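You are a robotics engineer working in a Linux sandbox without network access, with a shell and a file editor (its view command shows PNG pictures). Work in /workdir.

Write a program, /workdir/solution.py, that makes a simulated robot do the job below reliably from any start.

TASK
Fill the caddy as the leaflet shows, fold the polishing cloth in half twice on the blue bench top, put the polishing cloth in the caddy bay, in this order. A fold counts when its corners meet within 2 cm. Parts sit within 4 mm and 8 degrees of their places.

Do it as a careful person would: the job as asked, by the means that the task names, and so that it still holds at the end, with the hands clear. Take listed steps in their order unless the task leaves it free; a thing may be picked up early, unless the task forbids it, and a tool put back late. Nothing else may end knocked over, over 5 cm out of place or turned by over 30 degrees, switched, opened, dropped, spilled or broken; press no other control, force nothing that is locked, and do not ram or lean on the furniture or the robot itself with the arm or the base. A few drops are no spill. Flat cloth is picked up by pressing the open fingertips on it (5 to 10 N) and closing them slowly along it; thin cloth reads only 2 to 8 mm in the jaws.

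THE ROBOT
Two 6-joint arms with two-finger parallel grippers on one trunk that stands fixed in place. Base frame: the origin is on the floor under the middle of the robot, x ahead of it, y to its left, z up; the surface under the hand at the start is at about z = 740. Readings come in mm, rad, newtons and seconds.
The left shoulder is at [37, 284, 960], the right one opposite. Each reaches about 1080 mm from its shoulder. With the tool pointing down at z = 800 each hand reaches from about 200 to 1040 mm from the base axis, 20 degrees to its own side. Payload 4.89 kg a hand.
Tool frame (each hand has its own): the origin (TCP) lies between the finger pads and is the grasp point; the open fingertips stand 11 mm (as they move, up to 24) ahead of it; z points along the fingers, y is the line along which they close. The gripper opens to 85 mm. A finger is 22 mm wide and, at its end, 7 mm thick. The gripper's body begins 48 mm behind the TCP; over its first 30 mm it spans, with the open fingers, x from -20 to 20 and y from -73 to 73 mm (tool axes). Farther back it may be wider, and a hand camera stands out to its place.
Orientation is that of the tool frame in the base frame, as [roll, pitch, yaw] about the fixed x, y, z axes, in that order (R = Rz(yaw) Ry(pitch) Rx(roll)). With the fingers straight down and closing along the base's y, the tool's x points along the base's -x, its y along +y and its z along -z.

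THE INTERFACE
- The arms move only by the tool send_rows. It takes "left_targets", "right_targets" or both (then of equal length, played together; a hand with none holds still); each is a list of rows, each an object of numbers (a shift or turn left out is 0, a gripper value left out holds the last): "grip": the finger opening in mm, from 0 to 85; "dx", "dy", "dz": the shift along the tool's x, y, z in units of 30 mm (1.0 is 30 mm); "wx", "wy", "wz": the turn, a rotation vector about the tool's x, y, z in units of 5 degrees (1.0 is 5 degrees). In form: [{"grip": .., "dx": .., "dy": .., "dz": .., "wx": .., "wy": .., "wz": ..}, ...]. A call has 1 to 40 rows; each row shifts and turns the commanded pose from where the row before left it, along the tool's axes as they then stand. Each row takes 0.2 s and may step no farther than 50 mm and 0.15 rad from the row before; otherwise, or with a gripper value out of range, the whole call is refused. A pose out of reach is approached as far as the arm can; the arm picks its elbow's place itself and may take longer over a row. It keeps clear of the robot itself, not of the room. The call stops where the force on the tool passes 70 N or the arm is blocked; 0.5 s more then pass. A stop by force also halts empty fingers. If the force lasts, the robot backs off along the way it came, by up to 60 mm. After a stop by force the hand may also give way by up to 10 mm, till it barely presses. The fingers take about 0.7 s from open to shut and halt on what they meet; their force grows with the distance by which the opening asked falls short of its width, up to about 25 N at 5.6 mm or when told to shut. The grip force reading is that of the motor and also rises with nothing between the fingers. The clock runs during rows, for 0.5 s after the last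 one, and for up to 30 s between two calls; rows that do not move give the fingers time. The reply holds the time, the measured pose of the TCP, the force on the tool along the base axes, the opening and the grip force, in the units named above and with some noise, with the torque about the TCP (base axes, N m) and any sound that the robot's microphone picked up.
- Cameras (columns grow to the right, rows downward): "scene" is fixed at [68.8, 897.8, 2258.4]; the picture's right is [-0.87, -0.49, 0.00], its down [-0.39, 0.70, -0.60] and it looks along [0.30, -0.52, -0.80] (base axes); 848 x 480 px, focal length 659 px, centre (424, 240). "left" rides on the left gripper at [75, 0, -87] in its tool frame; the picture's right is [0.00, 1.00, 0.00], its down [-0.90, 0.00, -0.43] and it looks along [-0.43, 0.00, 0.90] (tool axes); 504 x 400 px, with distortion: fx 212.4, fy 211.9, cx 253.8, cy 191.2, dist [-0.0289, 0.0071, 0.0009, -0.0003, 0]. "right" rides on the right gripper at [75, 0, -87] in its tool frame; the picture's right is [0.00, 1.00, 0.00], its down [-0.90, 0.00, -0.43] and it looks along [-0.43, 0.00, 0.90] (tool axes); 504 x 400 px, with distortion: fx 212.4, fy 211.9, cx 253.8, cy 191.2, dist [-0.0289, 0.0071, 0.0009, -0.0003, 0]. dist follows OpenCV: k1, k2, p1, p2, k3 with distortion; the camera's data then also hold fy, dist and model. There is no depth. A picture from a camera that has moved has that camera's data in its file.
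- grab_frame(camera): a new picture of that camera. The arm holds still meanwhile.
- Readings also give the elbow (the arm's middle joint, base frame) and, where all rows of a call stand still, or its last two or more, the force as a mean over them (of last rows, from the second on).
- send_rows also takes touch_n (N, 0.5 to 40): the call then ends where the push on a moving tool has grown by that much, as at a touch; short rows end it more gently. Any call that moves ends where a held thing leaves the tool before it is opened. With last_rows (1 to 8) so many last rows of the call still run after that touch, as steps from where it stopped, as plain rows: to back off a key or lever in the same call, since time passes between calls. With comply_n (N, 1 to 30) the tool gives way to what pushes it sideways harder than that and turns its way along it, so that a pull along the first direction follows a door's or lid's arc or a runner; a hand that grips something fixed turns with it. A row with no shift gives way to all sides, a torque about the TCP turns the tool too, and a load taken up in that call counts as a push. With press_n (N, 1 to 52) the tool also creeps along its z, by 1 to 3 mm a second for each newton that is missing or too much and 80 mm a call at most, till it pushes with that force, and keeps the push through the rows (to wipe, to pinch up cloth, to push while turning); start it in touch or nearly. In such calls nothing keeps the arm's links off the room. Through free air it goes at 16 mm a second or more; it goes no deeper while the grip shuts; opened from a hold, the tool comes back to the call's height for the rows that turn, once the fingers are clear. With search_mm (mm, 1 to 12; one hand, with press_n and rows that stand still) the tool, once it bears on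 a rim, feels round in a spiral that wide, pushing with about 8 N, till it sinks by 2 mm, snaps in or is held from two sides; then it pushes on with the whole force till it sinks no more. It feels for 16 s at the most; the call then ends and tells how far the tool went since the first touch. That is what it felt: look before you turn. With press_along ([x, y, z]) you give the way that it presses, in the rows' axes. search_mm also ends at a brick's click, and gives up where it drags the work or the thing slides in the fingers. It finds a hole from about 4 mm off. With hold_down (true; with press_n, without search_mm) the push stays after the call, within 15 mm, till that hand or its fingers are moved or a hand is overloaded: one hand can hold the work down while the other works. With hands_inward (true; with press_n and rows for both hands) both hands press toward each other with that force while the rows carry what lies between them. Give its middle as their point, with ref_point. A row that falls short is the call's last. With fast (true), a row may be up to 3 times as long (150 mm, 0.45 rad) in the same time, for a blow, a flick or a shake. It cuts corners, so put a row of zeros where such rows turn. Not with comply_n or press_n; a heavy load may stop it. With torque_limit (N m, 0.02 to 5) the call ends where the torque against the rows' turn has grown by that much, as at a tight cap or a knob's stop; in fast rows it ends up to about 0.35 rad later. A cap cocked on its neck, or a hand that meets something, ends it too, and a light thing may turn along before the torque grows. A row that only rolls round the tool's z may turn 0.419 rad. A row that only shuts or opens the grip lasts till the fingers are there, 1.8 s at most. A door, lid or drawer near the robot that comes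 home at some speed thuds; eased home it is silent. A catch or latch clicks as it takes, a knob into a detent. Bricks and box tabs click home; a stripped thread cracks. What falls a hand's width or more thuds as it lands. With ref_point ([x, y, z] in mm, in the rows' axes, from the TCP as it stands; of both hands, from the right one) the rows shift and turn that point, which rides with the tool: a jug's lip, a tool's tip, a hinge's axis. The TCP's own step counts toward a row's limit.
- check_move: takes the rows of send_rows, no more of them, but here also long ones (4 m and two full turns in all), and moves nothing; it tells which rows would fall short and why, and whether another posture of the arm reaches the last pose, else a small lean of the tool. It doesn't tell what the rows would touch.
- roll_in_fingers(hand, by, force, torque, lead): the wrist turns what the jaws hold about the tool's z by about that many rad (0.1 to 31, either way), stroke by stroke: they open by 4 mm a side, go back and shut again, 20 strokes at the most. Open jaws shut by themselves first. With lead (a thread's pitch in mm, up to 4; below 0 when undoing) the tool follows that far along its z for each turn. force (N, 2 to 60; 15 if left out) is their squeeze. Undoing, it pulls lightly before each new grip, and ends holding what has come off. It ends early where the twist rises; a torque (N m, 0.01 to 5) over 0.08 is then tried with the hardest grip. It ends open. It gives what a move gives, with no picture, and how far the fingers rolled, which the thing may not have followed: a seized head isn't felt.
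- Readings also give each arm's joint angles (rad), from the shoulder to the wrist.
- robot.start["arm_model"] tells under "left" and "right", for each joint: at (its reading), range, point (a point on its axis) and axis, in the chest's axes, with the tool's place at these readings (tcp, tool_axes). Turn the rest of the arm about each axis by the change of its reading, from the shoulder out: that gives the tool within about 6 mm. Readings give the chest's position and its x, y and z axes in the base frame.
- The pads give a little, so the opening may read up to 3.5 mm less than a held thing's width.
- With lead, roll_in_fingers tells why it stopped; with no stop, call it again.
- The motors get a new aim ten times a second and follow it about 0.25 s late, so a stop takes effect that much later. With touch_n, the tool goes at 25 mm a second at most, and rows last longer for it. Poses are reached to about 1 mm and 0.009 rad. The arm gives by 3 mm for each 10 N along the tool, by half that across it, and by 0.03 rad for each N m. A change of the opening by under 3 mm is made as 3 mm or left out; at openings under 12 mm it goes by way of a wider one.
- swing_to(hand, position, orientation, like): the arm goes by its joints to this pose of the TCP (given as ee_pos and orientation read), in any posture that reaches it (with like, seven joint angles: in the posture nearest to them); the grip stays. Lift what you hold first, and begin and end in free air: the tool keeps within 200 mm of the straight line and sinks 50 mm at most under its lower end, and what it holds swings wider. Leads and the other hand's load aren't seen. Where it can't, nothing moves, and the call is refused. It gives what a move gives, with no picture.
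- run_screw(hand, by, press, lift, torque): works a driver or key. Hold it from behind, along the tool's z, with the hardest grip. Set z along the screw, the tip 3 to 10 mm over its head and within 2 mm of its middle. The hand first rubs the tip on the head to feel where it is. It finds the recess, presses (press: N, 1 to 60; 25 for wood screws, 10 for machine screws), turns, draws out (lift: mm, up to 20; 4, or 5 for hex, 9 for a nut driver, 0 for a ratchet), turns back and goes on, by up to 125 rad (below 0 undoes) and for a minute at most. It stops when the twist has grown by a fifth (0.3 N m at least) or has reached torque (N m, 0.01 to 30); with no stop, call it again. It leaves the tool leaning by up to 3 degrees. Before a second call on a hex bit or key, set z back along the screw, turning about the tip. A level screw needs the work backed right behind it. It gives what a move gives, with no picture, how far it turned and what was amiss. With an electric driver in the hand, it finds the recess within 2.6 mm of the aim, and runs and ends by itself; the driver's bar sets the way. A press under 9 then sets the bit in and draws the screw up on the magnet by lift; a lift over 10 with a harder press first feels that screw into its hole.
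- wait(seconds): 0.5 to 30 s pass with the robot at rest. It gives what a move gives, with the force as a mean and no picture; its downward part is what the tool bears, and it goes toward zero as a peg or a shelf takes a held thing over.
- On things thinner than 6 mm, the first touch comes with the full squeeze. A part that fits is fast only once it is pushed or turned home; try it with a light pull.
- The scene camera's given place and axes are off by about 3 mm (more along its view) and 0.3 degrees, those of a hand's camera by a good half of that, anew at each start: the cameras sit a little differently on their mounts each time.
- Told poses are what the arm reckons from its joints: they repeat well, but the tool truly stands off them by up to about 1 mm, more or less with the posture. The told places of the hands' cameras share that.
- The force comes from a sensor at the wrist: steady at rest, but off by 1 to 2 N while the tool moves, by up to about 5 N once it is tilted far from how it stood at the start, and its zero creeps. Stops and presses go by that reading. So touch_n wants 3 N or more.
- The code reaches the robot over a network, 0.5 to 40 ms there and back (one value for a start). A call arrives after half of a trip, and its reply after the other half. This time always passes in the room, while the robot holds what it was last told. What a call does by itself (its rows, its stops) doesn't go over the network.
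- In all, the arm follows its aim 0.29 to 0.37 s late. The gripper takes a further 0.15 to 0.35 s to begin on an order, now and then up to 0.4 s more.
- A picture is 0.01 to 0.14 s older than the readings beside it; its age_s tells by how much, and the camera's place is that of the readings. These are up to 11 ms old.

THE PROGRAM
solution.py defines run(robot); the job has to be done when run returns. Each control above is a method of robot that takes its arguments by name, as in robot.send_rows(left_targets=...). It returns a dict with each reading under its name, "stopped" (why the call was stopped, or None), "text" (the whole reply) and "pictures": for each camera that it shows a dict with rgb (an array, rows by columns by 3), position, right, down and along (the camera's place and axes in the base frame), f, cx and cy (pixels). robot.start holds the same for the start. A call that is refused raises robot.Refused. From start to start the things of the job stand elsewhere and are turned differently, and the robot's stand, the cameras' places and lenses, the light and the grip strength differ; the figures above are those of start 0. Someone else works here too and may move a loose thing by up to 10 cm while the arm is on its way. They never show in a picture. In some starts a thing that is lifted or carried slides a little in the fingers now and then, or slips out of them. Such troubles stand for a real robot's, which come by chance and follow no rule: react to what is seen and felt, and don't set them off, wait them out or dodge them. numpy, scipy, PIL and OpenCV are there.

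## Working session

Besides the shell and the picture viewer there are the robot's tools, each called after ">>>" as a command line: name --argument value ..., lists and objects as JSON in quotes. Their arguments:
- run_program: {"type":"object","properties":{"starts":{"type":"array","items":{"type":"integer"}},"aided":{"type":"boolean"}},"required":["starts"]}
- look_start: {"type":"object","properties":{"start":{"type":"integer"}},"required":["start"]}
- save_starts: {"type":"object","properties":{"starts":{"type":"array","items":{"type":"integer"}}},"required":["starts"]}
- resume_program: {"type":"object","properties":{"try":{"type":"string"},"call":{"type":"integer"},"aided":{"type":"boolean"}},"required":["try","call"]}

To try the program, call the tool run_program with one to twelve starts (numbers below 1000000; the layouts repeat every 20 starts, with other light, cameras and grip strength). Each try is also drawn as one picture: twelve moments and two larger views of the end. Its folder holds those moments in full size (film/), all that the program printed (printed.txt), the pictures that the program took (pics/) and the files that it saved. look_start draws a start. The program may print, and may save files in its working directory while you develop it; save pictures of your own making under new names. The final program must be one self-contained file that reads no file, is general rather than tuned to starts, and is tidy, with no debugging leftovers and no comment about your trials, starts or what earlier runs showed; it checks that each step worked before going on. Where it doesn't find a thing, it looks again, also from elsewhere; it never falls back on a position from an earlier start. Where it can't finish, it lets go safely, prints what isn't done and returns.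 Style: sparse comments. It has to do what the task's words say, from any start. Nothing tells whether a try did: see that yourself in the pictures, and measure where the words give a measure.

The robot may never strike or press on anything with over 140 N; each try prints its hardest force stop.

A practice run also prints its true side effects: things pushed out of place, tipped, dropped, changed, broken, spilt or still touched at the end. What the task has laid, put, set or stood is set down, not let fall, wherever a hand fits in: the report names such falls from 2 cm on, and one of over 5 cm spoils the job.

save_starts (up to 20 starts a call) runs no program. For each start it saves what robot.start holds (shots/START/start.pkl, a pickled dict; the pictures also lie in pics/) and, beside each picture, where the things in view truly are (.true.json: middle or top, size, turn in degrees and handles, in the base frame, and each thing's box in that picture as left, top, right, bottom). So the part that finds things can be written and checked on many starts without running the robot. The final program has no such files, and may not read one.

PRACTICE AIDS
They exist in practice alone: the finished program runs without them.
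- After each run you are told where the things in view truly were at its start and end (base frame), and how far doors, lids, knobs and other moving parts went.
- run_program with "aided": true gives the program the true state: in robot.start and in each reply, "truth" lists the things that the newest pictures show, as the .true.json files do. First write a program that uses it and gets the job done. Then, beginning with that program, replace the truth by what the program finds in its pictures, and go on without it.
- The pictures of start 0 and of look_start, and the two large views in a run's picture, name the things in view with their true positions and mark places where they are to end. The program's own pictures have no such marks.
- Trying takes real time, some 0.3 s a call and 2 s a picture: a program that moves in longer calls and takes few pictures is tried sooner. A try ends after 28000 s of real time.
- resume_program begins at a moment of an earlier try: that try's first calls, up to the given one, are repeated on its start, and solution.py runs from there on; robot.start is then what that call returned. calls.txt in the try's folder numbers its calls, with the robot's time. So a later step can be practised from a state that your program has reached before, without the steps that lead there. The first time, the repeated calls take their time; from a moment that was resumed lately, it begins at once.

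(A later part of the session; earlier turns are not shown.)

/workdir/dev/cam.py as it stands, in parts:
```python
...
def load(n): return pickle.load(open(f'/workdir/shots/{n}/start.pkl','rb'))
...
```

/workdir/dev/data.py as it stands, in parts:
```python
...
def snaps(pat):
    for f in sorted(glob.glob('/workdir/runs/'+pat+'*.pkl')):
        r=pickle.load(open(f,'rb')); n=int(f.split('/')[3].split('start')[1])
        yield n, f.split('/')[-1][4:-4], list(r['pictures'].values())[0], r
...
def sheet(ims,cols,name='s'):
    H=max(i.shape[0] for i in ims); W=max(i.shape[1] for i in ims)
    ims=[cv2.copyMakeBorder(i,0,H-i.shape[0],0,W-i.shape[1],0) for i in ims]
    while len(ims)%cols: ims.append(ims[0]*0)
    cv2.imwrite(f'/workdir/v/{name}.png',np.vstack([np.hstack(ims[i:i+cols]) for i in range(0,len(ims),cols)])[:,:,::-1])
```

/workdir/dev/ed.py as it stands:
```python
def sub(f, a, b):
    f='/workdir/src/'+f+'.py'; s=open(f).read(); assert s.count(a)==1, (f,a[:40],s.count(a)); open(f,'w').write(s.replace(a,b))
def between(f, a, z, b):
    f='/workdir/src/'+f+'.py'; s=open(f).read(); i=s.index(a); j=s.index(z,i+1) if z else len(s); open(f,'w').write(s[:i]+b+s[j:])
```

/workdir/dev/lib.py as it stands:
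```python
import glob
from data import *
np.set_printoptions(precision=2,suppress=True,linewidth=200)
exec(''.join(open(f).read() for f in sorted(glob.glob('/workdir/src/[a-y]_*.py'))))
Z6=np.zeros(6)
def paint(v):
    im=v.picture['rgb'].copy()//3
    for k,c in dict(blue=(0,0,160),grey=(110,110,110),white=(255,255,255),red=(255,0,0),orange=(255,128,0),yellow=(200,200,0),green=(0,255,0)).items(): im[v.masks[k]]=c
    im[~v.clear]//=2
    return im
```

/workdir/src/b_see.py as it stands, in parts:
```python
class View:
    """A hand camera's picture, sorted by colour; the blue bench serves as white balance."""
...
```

>>> run_program --starts '[22,26,41,53,20,32,39,27]' --aided true

```text
start 22: the program ran to its end; ended at 295 s after 124 calls; force stops 0; side effects: none; picture: runs/030_start22/film.png
truly, at the start (base frame, mm): grey caddy middle [754.0, -399.0, 755.0], turned 88.0 degrees; polish bottle middle [827.0, -137.0, 789.0], turned 21.0 degrees; felt dauber middle [794.0, 312.0, 772.0], turned 8.0 degrees; felt dauber middle [867.0, 311.0, 772.0], turned 19.0 degrees; hole gauge middle [715.0, -220.0, 771.0], turned -30.0 degrees; polishing cloth middle [750.0, 79.0, 741.0], its own corners [[620.0, 263.0, 741.0], [569.0, -51.0, 741.0], [879.0, -99.0, 741.0], [931.0, 209.0, 742.0]], 99% lying open; blue bench top top [820.0, 50.0, 740.0], turned 90.0 degrees; caddy bay top [786.0, -400.0, 744.0], turned -92.0 degrees
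truly, at the end (base frame, mm): grey caddy middle [756.0, -399.0, 755.0], turned 87.0 degrees; polish bottle middle [652.0, -472.0, 793.0], turned 50.0 degrees; hole gauge middle [661.0, -310.0, 775.0], turned -34.0 degrees; polishing cloth middle [608.0, 72.0, 742.0], its own corners [[443.0, 22.0, 725.0], [752.0, -28.0, 743.0], [752.0, -23.0, 741.0], [445.0, 29.0, 722.0]], 51% lying open; blue bench top top [820.0, 50.0, 740.0], turned 90.0 degrees; caddy bay top [788.0, -401.0, 744.0], turned -93.0 degrees; leaflet middle [1035.0, 48.0, 873.0], turned -91.0 degrees
[22] in 0.10 0.10 [0,0,17] t0; [35] set [ 615. -130.] 740.10 [-1,0,23] t0; [48] in 23.70 -0.10 [1,1,23] t0; [52] follow 1.00 0.00 [2.  0.9] 
[61] set [ 615. -130.] 740.00 [-1,0,24] t0; [73] in -0.20 -0.20 [2,0,23] t0; [86] in -0.30 -0.30 [0,0,23] t0; [95] cloth [[2,-1],[-1,0],[1,2],[-3,0]] 5 
[107] pinch [2.3, 2.3] 
  ! call 111  ['right hand out of reach, approached as far as the arm can: row 1 (row 1: joint 3 at its end (1 is at the shoulder); short by 11.0 mm and 0.017 rad)']
trouble: a pose is out of reach
  ! call 115  ['right hand out of reach, approached as far as the arm can: row 2 (row 2: joint 3 at its end (1 is at the shoulder); short by 13.0 mm and 0.0 rad)']
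  ! call 116  ['right hand out of reach, approached as far as the arm can: row 2 (row 2: joint 3 at its end (1 is at the shoulder); short by 33.0 mm and 0.0 rad)']
trouble: a pose is out of reach
  ! call 119  ['right hand out of reach, approached as far as the arm can: row 2 (row 2: joint 3 at its end (1 is at the shoulder); short by 13.0 mm and 0.0 rad)']
  ! call 120  ['right hand out of reach, approached as far as the arm can: row 1 (row 1: joint 3 at its end (1 is at the shoulder); short by 11.0 mm and 0.0 rad)']
trouble: a pose is out of reach
  ! call 123  ['right hand out of reach, approached as far as the arm can: row 2 (row 2: joint 3 at its end (1 is at the shoulder); short by 13.0 mm and 0.0 rad)']
  ! call 124  ['right hand out of reach, approached as far as the arm can: row 1 (row 1: joint 3 at its end (1 is at the shoulder); short by 22.0 mm and 0.0 rad)']
not done: fold the cloth once; fold it again; put it in the bay

start 26: the program ran to its end; ended at 376 s after 148 calls; force stops 0; side effects: none; picture: runs/030_start26/film.png
truly, at the start (base frame, mm): grey caddy middle [447.0, -310.0, 755.0], turned -89.0 degrees; polish bottle middle [712.0, -260.0, 789.0], turned 13.0 degrees; felt dauber middle [549.0, 336.0, 772.0], turned 166.0 degrees; felt dauber middle [613.0, 240.0, 772.0], turned -86.0 degrees; hole gauge middle [621.0, -276.0, 771.0], turned -91.0 degrees; polishing cloth middle [553.0, 57.0, 741.0], its own corners [[442.0, 253.0, 741.0], [360.0, -55.0, 741.0], [664.0, -133.0, 741.0], [746.0, 168.0, 742.0]], 99% lying open; blue bench top top [620.0, 0.0, 740.0], turned 90.0 degrees; caddy bay top [414.0, -311.0, 744.0], turned 91.0 degrees; leaflet middle [851.0, 86.0, 873.0], turned -89.0 degrees
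truly, at the end (base frame, mm): grey caddy middle [444.0, -306.0, 755.0], turned -90.0 degrees; polish bottle middle [545.0, -228.0, 793.0], turned 43.0 degrees; felt dauber middle [544.0, -285.0, 776.0], turned 78.0 degrees; felt dauber middle [544.0, -340.0, 776.0], turned -87.0 degrees; hole gauge middle [545.0, -388.0, 775.0], turned 179.0 degrees; polishing cloth middle [382.0, -296.0, 753.0], its own corners [[481.0, -371.0, 771.0], [477.0, -386.0, 747.0], [471.0, -379.0, 745.0], [246.0, -241.0, 757.0]], 32% lying open; blue bench top top [620.0, 0.0, 740.0], turned 90.0 degrees; caddy bay top [411.0, -305.0, 744.0], turned 90.0 degrees
[22] in -0.20 -0.20 [-1,1,15] t0; [35] set [425. 325.] 739.70 [2,0,23] t0; [48] in 23.80 -0.10 [-1,-1,23] t0; [52] follow 1.00 0.00 [-3.9  1.3] 
[61] in 0.00 0.00 [1,0,23] t0; [75] in 24.20 -0.30 [-1,0,22] t0; [79] follow 0.99 0.00 [1.1 3.4] 
[84] cloth [[0,-3],[-2,0],[2,1],[-3,1]] 6 
[96] pinch [2.5, 2.5] 
[100] fold1 [251.  30.] -0.15 near [0,7] far [-2,5] hem [-2,-6,-2]
[102] strip 270.00 [-1,-8] [-1,-8] [-1,-1] 
[111] scooped 25 o1.9 jaw [[-2,0,-19],[-4,2,1]]
[117] laid far moved [4,-4] o1.9 jaw [[-1,0,-18],[68,53,52]]
[119] fold2  a[8,-111,1,-1] b[4,42,-2,2] z[4,4,3,1] S 125 top 769.0
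[122] stack [160,166] [30,-18] a[8,-111,1,-1] b[4,42,-2,2] z[4,4,3,1] S 125 top 769.0
[123] stow plan 0.79 0.50 70.00 1 
[131] stack [158,168] [-10,-36] a[4,10,-2,2] b[-7,117,-1,1] z[-1,6,-8,-9] S 124 top 768.0
[138] scooped4 37 o3.1 jaw [[2,-1,-32],[-59,-54,49],[-10,1,-28],[-3,1,-14]]
[147] bay [ -99.6 -168.3] [81.3 72.3] a[5,-245,3,-3] b[12,109,-3,3] z[31,17,7,5] S 273 top 796.0

start 41: the program ran to its end; ended at 415 s after 234 calls; force stops 0; side effects: none; picture: runs/030_start41/film.png
truly, at the start (base frame, mm): grey caddy middle [595.0, -242.0, 755.0], turned 90.0 degrees; polish bottle middle [866.0, -219.0, 789.0], turned -121.0 degrees; felt dauber middle [648.0, 289.0, 772.0], turned 149.0 degrees; felt dauber middle [473.0, 336.0, 772.0], turned -162.0 degrees; hole gauge middle [878.0, -306.0, 771.0], turned -102.0 degrees; polishing cloth middle [689.0, 65.0, 741.0], its own corners [[569.0, 255.0, 741.0], [502.0, -56.0, 741.0], [809.0, -120.0, 741.0], [877.0, 185.0, 742.0]], 99% lying open; blue bench top top [770.0, 0.0, 740.0], turned 90.0 degrees; caddy bay top [627.0, -242.0, 744.0], turned -90.0 degrees
truly, at the end (base frame, mm): grey caddy middle [595.0, -242.0, 755.0], turned 90.0 degrees; polish bottle middle [494.0, -319.0, 793.0], turned -105.0 degrees; felt dauber middle [494.0, -261.0, 776.0], turned 74.0 degrees; felt dauber middle [495.0, -207.0, 776.0], turned -163.0 degrees; hole gauge middle [496.0, -158.0, 775.0], turned -102.0 degrees; polishing cloth middle [689.0, 65.0, 741.0], its own corners [[569.0, 255.0, 741.0], [502.0, -56.0, 741.0], [809.0, -120.0, 741.0], [877.0, 185.0, 742.0]], 99% lying open; blue bench top top [770.0, 0.0, 740.0], turned 90.0 degrees; caddy bay top [627.0, -242.0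, 744.0], turned -90.0 degrees
[22] in -0.20 -0.20 [1,0,17] t0; [35] set [500. 255.] 740.30 [3,0,23] t0; [47] in -0.10 -0.10 [0,0,23] t0; [60] in 0.10 0.10 [-1,0,24] t0; [73] in -0.20 -0.20 [0,-1,21] t1; trouble: the hole gauge isn't seen in its hole
trouble: the hole gauge isn't where it was seen
trouble: the hole gauge isn't where it was seen
trouble: the hole gauge isn't where it was seen
trouble: the hole gauge isn't where it was seen
trouble: the hole gauge isn't where it was seen
trouble: the hole gauge isn't where it was seen
trouble: the hole gauge isn't where it was seen
trouble: the hole gauge isn't where it was seen
trouble: the hole gauge isn't where it was seen
trouble: the hole gauge isn't where it was seen
trouble: the hole gauge isn't where it was seen
trouble: the hole gauge isn't where it was seen
trouble: the hole gauge isn't where it was seen
trouble: the hole gauge isn't where it was seen
not done: stand the hole gauge in its hole; fold the cloth once; fold it again; put it in the bay

start 53: the program ran to its end; ended at 335 s after 147 calls; force stops 0; side effects: none; picture: runs/030_start53/film.png
truly, at the start (base frame, mm): grey caddy middle [558.0, -399.0, 755.0], turned 39.0 degrees; polish bottle middle [814.0, -302.0, 789.0], turned 77.0 degrees; felt dauber middle [646.0, 219.0, 772.0], turned -90.0 degrees; felt dauber middle [720.0, 272.0, 772.0], turned -116.0 degrees; hole gauge middle [790.0, -239.0, 771.0], turned -109.0 degrees; polishing cloth middle [604.0, 25.0, 741.0], its own corners [[479.0, 212.0, 741.0], [420.0, -101.0, 741.0], [729.0, -157.0, 741.0], [789.0, 150.0, 742.0]], 99% lying open; blue bench top top [720.0, -50.0, 740.0], turned 90.0 degrees; caddy bay top [579.0, -424.0, 744.0], turned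 -141.0 degrees; leaflet middle [949.0, -46.0, 873.0], turned -92.0 degrees
truly, at the end (base frame, mm): grey caddy middle [558.0, -399.0, 755.0], turned 39.0 degrees; polish bottle middle [435.0, -370.0, 793.0], turned 41.0 degrees; felt dauber middle [479.0, -333.0, 776.0], turned -21.0 degrees; felt dauber middle [522.0, -300.0, 776.0], turned -77.0 degrees; hole gauge middle [560.0, -268.0, 775.0], turned -115.0 degrees; polishing cloth middle [580.0, -424.0, 748.0], its own corners [[598.0, -318.0, 748.0], [599.0, -321.0, 746.0], [595.0, -331.0, 745.0], [599.0, -325.0, 751.0]], 27% lying open; blue bench top top [720.0, -50.0, 740.0], turned 90.0 degrees; caddy bay top [579.0, -424.0, 744.0], turned -141.0 degrees
[22] in -0.30 -0.30 [0,0,16] t0; [35] in 0.10 0.10 [1,1,23] t0; [48] set [530. 270.] 739.80 [0,0,23] t0; [60] in -0.00 -0.00 [1,0,24] t0; [73] in -0.20 -0.20 [1,0,23] t1; [82] cloth [[0,-2],[-2,0],[2,1],[-3,0]] 4 
[95] pinch [2.2, 2.2] 
[99] fold1 [346.  30.] -0.15 near [1,7] far [-1,3] hem [-3,-4,-10]
[101] strip 372.50 [6,-5] [0,-4] [2,-1] 
[110] scooped 43 o3.0 jaw [[-1,0,-40],[-7,1,-26]]
[116] laid far moved [7,-2] o3.0 jaw [[2,-1,-40],[-9,0,-26]]
[118] fold2  a[4,0,1,-1] b[-3,9,-1,1] z[4,7,3,1] S 13 top 761.0
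[121] stack [162,161] [3,-5] a[4,0,1,-1] b[-3,9,-1,1] z[4,7,3,1] S 13 top 761.0
[122] stow plan 0.79 0.50 70.00 1 
[130] stack [156,160] [-2,-2] a[-3,0,-1,1] b[-5,4,-2,2] z[-8,2,-9,-10] S 13 top 756.0
[137] scooped4 36 o4.4 jaw [[-8,1,-34],[-10,-1,-31],[-9,2,-29],[-5,2,-9]]
[146] bay [-87.8 -88.7] [82.6 80.1] a[0,2,1,-1] b[8,1,5,-5] z[8,11,6,5] S 14 top 763.0

start 20: the program ran to its end; ended at 472 s after 263 calls; force stops 0; side effects: none; picture: runs/030_start20/film.png
truly, at the start (base frame, mm): grey caddy middle [621.0, -315.0, 755.0], turned -143.0 degrees; polish bottle middle [828.0, -213.0, 789.0], turned -179.0 degrees; felt dauber middle [581.0, 395.0, 772.0], turned 178.0 degrees; felt dauber middle [684.0, 240.0, 772.0], turned -124.0 degrees; hole gauge middle [882.0, -277.0, 771.0], turned 75.0 degrees; polishing cloth middle [644.0, 53.0, 741.0], its own corners [[527.0, 245.0, 741.0], [455.0, -65.0, 741.0], [761.0, -134.0, 741.0], [834.0, 170.0, 742.0]], 99% lying open; blue bench top top [770.0, 0.0, 740.0], turned 90.0 degrees; caddy bay top [601.0, -289.0, 744.0], turned 37.0 degrees
truly, at the end (base frame, mm): grey caddy middle [622.0, -310.0, 755.0], turned -143.0 degrees; polish bottle middle [745.0, -343.0, 793.0], turned -140.0 degrees; felt dauber middle [698.0, -378.0, 776.0], turned -132.0 degrees; felt dauber middle [656.0, -409.0, 776.0], turned -66.0 degrees; hole gauge middle [616.0, -439.0, 775.0], turned 7.0 degrees; polishing cloth middle [644.0, 53.0, 741.0], its own corners [[527.0, 245.0, 741.0], [455.0, -65.0, 741.0], [761.0, -134.0, 741.0], [834.0, 170.0, 742.0]], 99% lying open; blue bench top top [770.0, 0.0, 740.0], turned 90.0 degrees; caddy bay top [603.0, -284.0, 744.0], turned 37.0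 degrees
trouble: left the tool @20 r[821,-224,925]
[38] in -0.20 -0.20 [1,0,17] t0; [51] set [ 505. -155.] 740.10 [-3,0,23] t0; [63] in 3.90 3.90 [0,0,27] t0; [76] set [ 505. -155.] 740.00 [-3,0,22] t0; [88] in 0.00 0.00 [0,0,23] t0; [102] in 24.30 -0.00 [1,0,24] t1; [106] follow 0.92 0.03 [1.5 4.8] 
trouble: the hole gauge isn't seen in its hole
trouble: the hole gauge isn't where it was seen
trouble: the hole gauge isn't where it was seen
trouble: the hole gauge isn't where it was seen
trouble: the hole gauge isn't where it was seen
trouble: the hole gauge isn't where it was seen
trouble: the hole gauge isn't where it was seen
trouble: the hole gauge isn't where it was seen
trouble: the hole gauge isn't where it was seen
trouble: the hole gauge isn't where it was seen
trouble: the hole gauge isn't where it was seen
trouble: the hole gauge isn't where it was seen
trouble: the hole gauge isn't where it was seen
trouble: the hole gauge isn't where it was seen
trouble: the hole gauge isn't where it was seen
not done: stand the hole gauge in its hole; fold the cloth once; fold it again; put it in the bay

start 32: the program ran to its end; ended at 354 s after 223 calls; force stops 0; side effects: none; picture: runs/030_start32/film.png
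truly, at the start (base frame, mm): grey caddy middle [505.0, -254.0, 755.0], turned -19.0 degrees; polish bottle middle [760.0, -222.0, 789.0], turned 37.0 degrees; felt dauber middle [748.0, 405.0, 772.0], turned 113.0 degrees; felt dauber middle [432.0, 440.0, 772.0], turned 121.0 degrees; hole gauge middle [693.0, -194.0, 771.0], turned 157.0 degrees; polishing cloth middle [508.0, 136.0, 741.0], its own corners [[351.0, 297.0, 741.0], [351.0, -21.0, 741.0], [665.0, -19.0, 741.0], [666.0, 293.0, 742.0]], 97% lying open; blue bench top top [620.0, 50.0, 740.0], turned 90.0 degrees; caddy bay top [494.0, -285.0, 744.0], turned 161.0 degrees; leaflet middle [859.0, 50.0, 873.0], turned -90.0 degrees
truly, at the end (base frame, mm): grey caddy middle [505.0, -254.0, 755.0], turned -19.0 degrees; polish bottle middle [465.0, -133.0, 793.0], turned 84.0 degrees; felt dauber middle [521.0, -152.0, 776.0], turned 103.0 degrees; felt dauber middle [572.0, -171.0, 776.0], turned 103.0 degrees; hole gauge middle [450.0, -283.0, 754.0], turned 91.0 degrees; polishing cloth middle [508.0, 136.0, 741.0], its own corners [[351.0, 297.0, 741.0], [351.0, -21.0, 741.0], [665.0, -19.0, 741.0], [666.0, 293.0, 742.0]], 97% lying open; blue bench top top [620.0, 50.0, 740.0], turned 90.0 degrees; caddy bay top [494.0, -285.0, 744.0], turned 161.0 degrees
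[22] in 0.60 0.60 [1,0,17] t0; [35] set [690. -95.] 739.90 [0,0,22] t0; [47] in -0.20 -0.20 [-1,0,23] t0; [60] set [690. -95.] 740.50 [-1,0,23] t0; [72] in 0.10 0.10 [-1,0,22] t1; trouble: left the tool @83 r[692,-192,910]
trouble: no room to set the hole gauge down
trouble: no room to set the hole gauge down
trouble: no room to set the hole gauge down
trouble: no room to set the hole gauge down
trouble: no room to set the hole gauge down
trouble: left the tool @132 r[577,-280,1100]
trouble: no room to grasp the hole gauge
trouble: no room to grasp the hole gauge
trouble: no room to grasp the hole gauge
trouble: no room to grasp the hole gauge
trouble: no room to grasp the hole gauge
trouble: no room to grasp the hole gauge
trouble: no room to grasp the hole gauge
trouble: no room to grasp the hole gauge
not done: stand the hole gauge in its hole; fold the cloth once; fold it again; put it in the bay

start 39: the program ran to its end; ended at 451 s after 248 calls; force stops 0; side effects: none; picture: runs/030_start39/film.png
truly, at the start (base frame, mm): grey caddy middle [564.0, -167.0, 755.0], turned -99.0 degrees; polish bottle middle [844.0, -149.0, 789.0], turned -124.0 degrees; felt dauber middle [785.0, 316.0, 772.0], turned -121.0 degrees; felt dauber middle [568.0, 418.0, 772.0], turned 7.0 degrees; hole gauge middle [760.0, -97.0, 771.0], turned -125.0 degrees; polishing cloth middle [566.0, 143.0, 741.0], its own corners [[446.0, 333.0, 741.0], [379.0, 22.0, 741.0], [686.0, -42.0, 741.0], [754.0, 263.0, 742.0]], 99% lying open; blue bench top top [720.0, 100.0, 740.0], turned 90.0 degrees; caddy bay top [532.0, -162.0, 744.0], turned 81.0 degrees; leaflet middle [953.0, 109.0, 873.0], turned -91.0 degrees
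truly, at the end (base frame, mm): grey caddy middle [565.0, -163.0, 755.0], turned -100.0 degrees; polish bottle middle [679.0, -103.0, 793.0], turned -134.0 degrees; felt dauber middle [669.0, -160.0, 776.0], turned -41.0 degrees; felt dauber middle [659.0, -215.0, 776.0], turned 88.0 degrees; hole gauge middle [649.0, -261.0, 775.0], turned -44.0 degrees; polishing cloth middle [566.0, 143.0, 741.0], its own corners [[446.0, 333.0, 741.0], [379.0, 22.0, 741.0], [686.0, -42.0, 741.0], [754.0, 263.0, 742.0]], 99% lying open; blue bench top top [720.0, 100.0, 740.0], turned 90.0 degrees; caddy bay top [533.0, -157.0, 744.0], turned 80.0 degrees
[22] in 0.01 0.01 [-1,0,16] t0; [35] set [770.   5.] 739.80 [-1,1,23] t0; [48] in 23.90 -0.10 [1,0,23] t0; [52] follow 0.90 0.03 [2.7 2.6] 
[61] set [770.   5.] 740.00 [-1,1,23] t0; [73] in 0.00 0.00 [1,0,23] t0; [87] in 24.20 0.00 [1,0,23] t0; [91] follow 0.90 0.03 [-1.4  1. ] 
trouble: the hole gauge isn't seen in its hole
trouble: the hole gauge isn't where it was seen
trouble: the hole gauge isn't where it was seen
trouble: the hole gauge isn't where it was seen
trouble: the hole gauge isn't where it was seen
trouble: the hole gauge isn't where it was seen
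trouble: the hole gauge isn't where it was seen
trouble: the hole gauge isn't where it was seen
trouble: the hole gauge isn't where it was seen
trouble: the hole gauge isn't where it was seen
trouble: the hole gauge isn't where it was seen
trouble: the hole gauge isn't where it was seen
trouble: the hole gauge isn't where it was seen
trouble: the hole gauge isn't where it was seen
trouble: the hole gauge isn't where it was seen
not done: stand the hole gauge in its hole; fold the cloth once; fold it again; put it in the bay

start 27: the program ran to its end; ended at 374 s after 161 calls; force stops 0; side effects: none; picture: runs/030_start27/film.png
truly, at the start (base frame, mm): grey caddy middle [599.0, -231.0, 755.0], turned -62.0 degrees; polish bottle middle [901.0, -98.0, 789.0], turned 137.0 degrees; felt dauber middle [763.0, 364.0, 772.0], turned -79.0 degrees; felt dauber middle [840.0, 361.0, 772.0], turned -126.0 degrees; hole gauge middle [797.0, -82.0, 771.0], turned -82.0 degrees; polishing cloth middle [644.0, 174.0, 741.0], its own corners [[528.0, 367.0, 741.0], [454.0, 58.0, 741.0], [759.0, -14.0, 741.0], [835.0, 290.0, 742.0]], 99% lying open; blue bench top top [770.0, 100.0, 740.0], turned 90.0 degrees; caddy bay top [570.0, -247.0, 744.0], turned 118.0 degrees
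truly, at the end (base frame, mm): grey caddy middle [599.0, -232.0, 755.0], turned -62.0 degrees; polish bottle middle [651.0, -117.0, 793.0], turned 150.0 degrees; felt dauber middle [678.0, -169.0, 776.0], turned -141.0 degrees; felt dauber middle [703.0, -216.0, 776.0], turned 172.0 degrees; hole gauge middle [726.0, -259.0, 775.0], turned -85.0 degrees; polishing cloth middle [569.0, -242.0, 747.0], its own corners [[665.0, -281.0, 750.0], [668.0, -289.0, 746.0], [663.0, -284.0, 745.0], [658.0, -280.0, 754.0]], 27% lying open; blue bench top top [770.0, 100.0, 740.0], turned 90.0 degrees; caddy bay top [570.0, -247.0, 744.0], turned 118.0 degrees
[23] follow 0.82 0.10 [ 0.2 -0.7] 
[25] in 0.20 0.20 [1,-1,17] t0; [29] follow 0.81 0.12 [-0.5  0.1] 
[38] set [565. -40.] 739.80 [0,-1,23] t0; [50] in 0.10 0.10 [-2,0,24] t0; [63] set [565. -40.] 739.90 [-2,0,23] t0; [75] in 0.01 0.01 [-1,0,23] t1; [88] in 0.20 0.20 [-1,1,22] t1; [97] cloth [[1,-1],[-1,-2],[-1,0],[-2,-1]] 3 
[109] pinch [2.3, 2.3] 
[113] fold1 [391.  55.] -0.15 near [3,3] far [-1,6] hem [2,-4,-18]
[115] strip 419.00 [8,-9] [-10,-6] [-2,-2] 
[124] scooped 52 o3.0 jaw [[3,-2,-34],[-1,0,-25]]
[130] laid far moved [4,-1] o3.0 jaw [[5,-1,-36],[-4,0,-25]]
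[132] fold2  a[-2,-7,0,0] b[6,13,-2,2] z[7,11,3,1] S 19 top 758.0
[135] stack [164,160] [-2,-6] a[-2,-7,0,0] b[6,13,-2,2] z[7,11,3,1] S 19 top 758.0
[136] stow plan 0.79 0.50 95.00 1 
[144] stack [160,161] [-6,-3] a[1,2,-2,2] b[4,11,-1,1] z[-1,5,-11,-12] S 20 top 756.0
[151] scooped4 38 o4.6 jaw [[-4,-1,-29],[-5,-3,-26],[-10,0,-30],[-3,1,-18]]
[160] bay [-100.8  -88.7] [82.  88.2] a[-1,-8,3,-3] b[5,5,-2,2] z[10,14,6,5] S 16 top 761.0
```

```bash
cd /workdir; sed -n 106,118p runs/030_start22/calls.txt | cut -c1-250; cd dev; python3 - <<'EOF'
from lib import *
for n,name,p,r in list(snaps('030_start22/snap'))[-2:]:
    print(name, r['state']['right_joint angles'], r['state']['right_ee_pos'])
s=load(2); print([ (j['range']) for j in s['arm_model']['right']['joints']] if 'joints' in s['arm_model']['right'] else s['arm_model']['right'])
ims=[]
for pat in ('030_start41/snap077','030_start20/snap106','030_start39/snap091','030_start53/snap077'):
  for n,name,p,r in snaps(pat):
    v=View(p,r['state']['right_opening'],Z6); ims+= [p['rgb'][:260],paint(v)[:260]]
sheet(ims,2)
EOF
```

```text
106 262.2 s send_rows
107 263.3 s send_rows
108 271.0 s send_rows
109 275.9 s send_rows
110 277.3 s send_rows
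111 278.2 s send_rows
112 279.5 s send_rows
113 281.8 s send_rows
114 283.1 s send_rows
115 284.2 s send_rows
116 285.4 s send_rows
117 286.6 s send_rows
118 287.9 s send_rows
099_left [0.326, 0.817, 0.0, 1.288, 2.103, 1.574, 2.061] [724.7, -54.1, 809.2]
100_right [0.326, 0.817, 0.0, 1.288, 2.103, 1.574, 2.061] [724.7, -54.1, 809.2]
{'at': [0.00925, 0.27157, 0.0, 1.60989, 1.88129, 1.57184, 0.00628], 'range': [[-2.96706, 2.96706], [-1.65806, 1.95477], [0.0, 0.0], [0.03491, 2.86234], [-1.15192, 4.76475], [-2.96706, 2.96706], [-3.05433, 3.05433]], 'point': [[60.0, -420.0, 0.0], [58.7, -282.0, 0.0], [58.7, -282.0, 0.0], [173.9, -411.9, 409.4], [547.2, -408.5, 289.6], [546.0, -281.5, 289.6], [646.0, -280.7, 189.6]], 'axis': [[0.0, 0.0, 1.0], [-0.0093, 1.0, 0.0], [0.0, 0.0, 0.0], [-0.0093, 1.0, 0.0], [0.0093, -1.0, 0.0], [-1.0, -0.0093, 0.0001], [-0.0001, -0.001, -1.0]], 'slides': [False, False, False, False, False, False, False], 'tcp': [646.0, -280.8, 47.5], 'tool_axes': [[-1.0, -0.0031, 0.0001], [-0.0031, 1.0, -0.001], [-0.0001, -0.001, -1.0]]}
```

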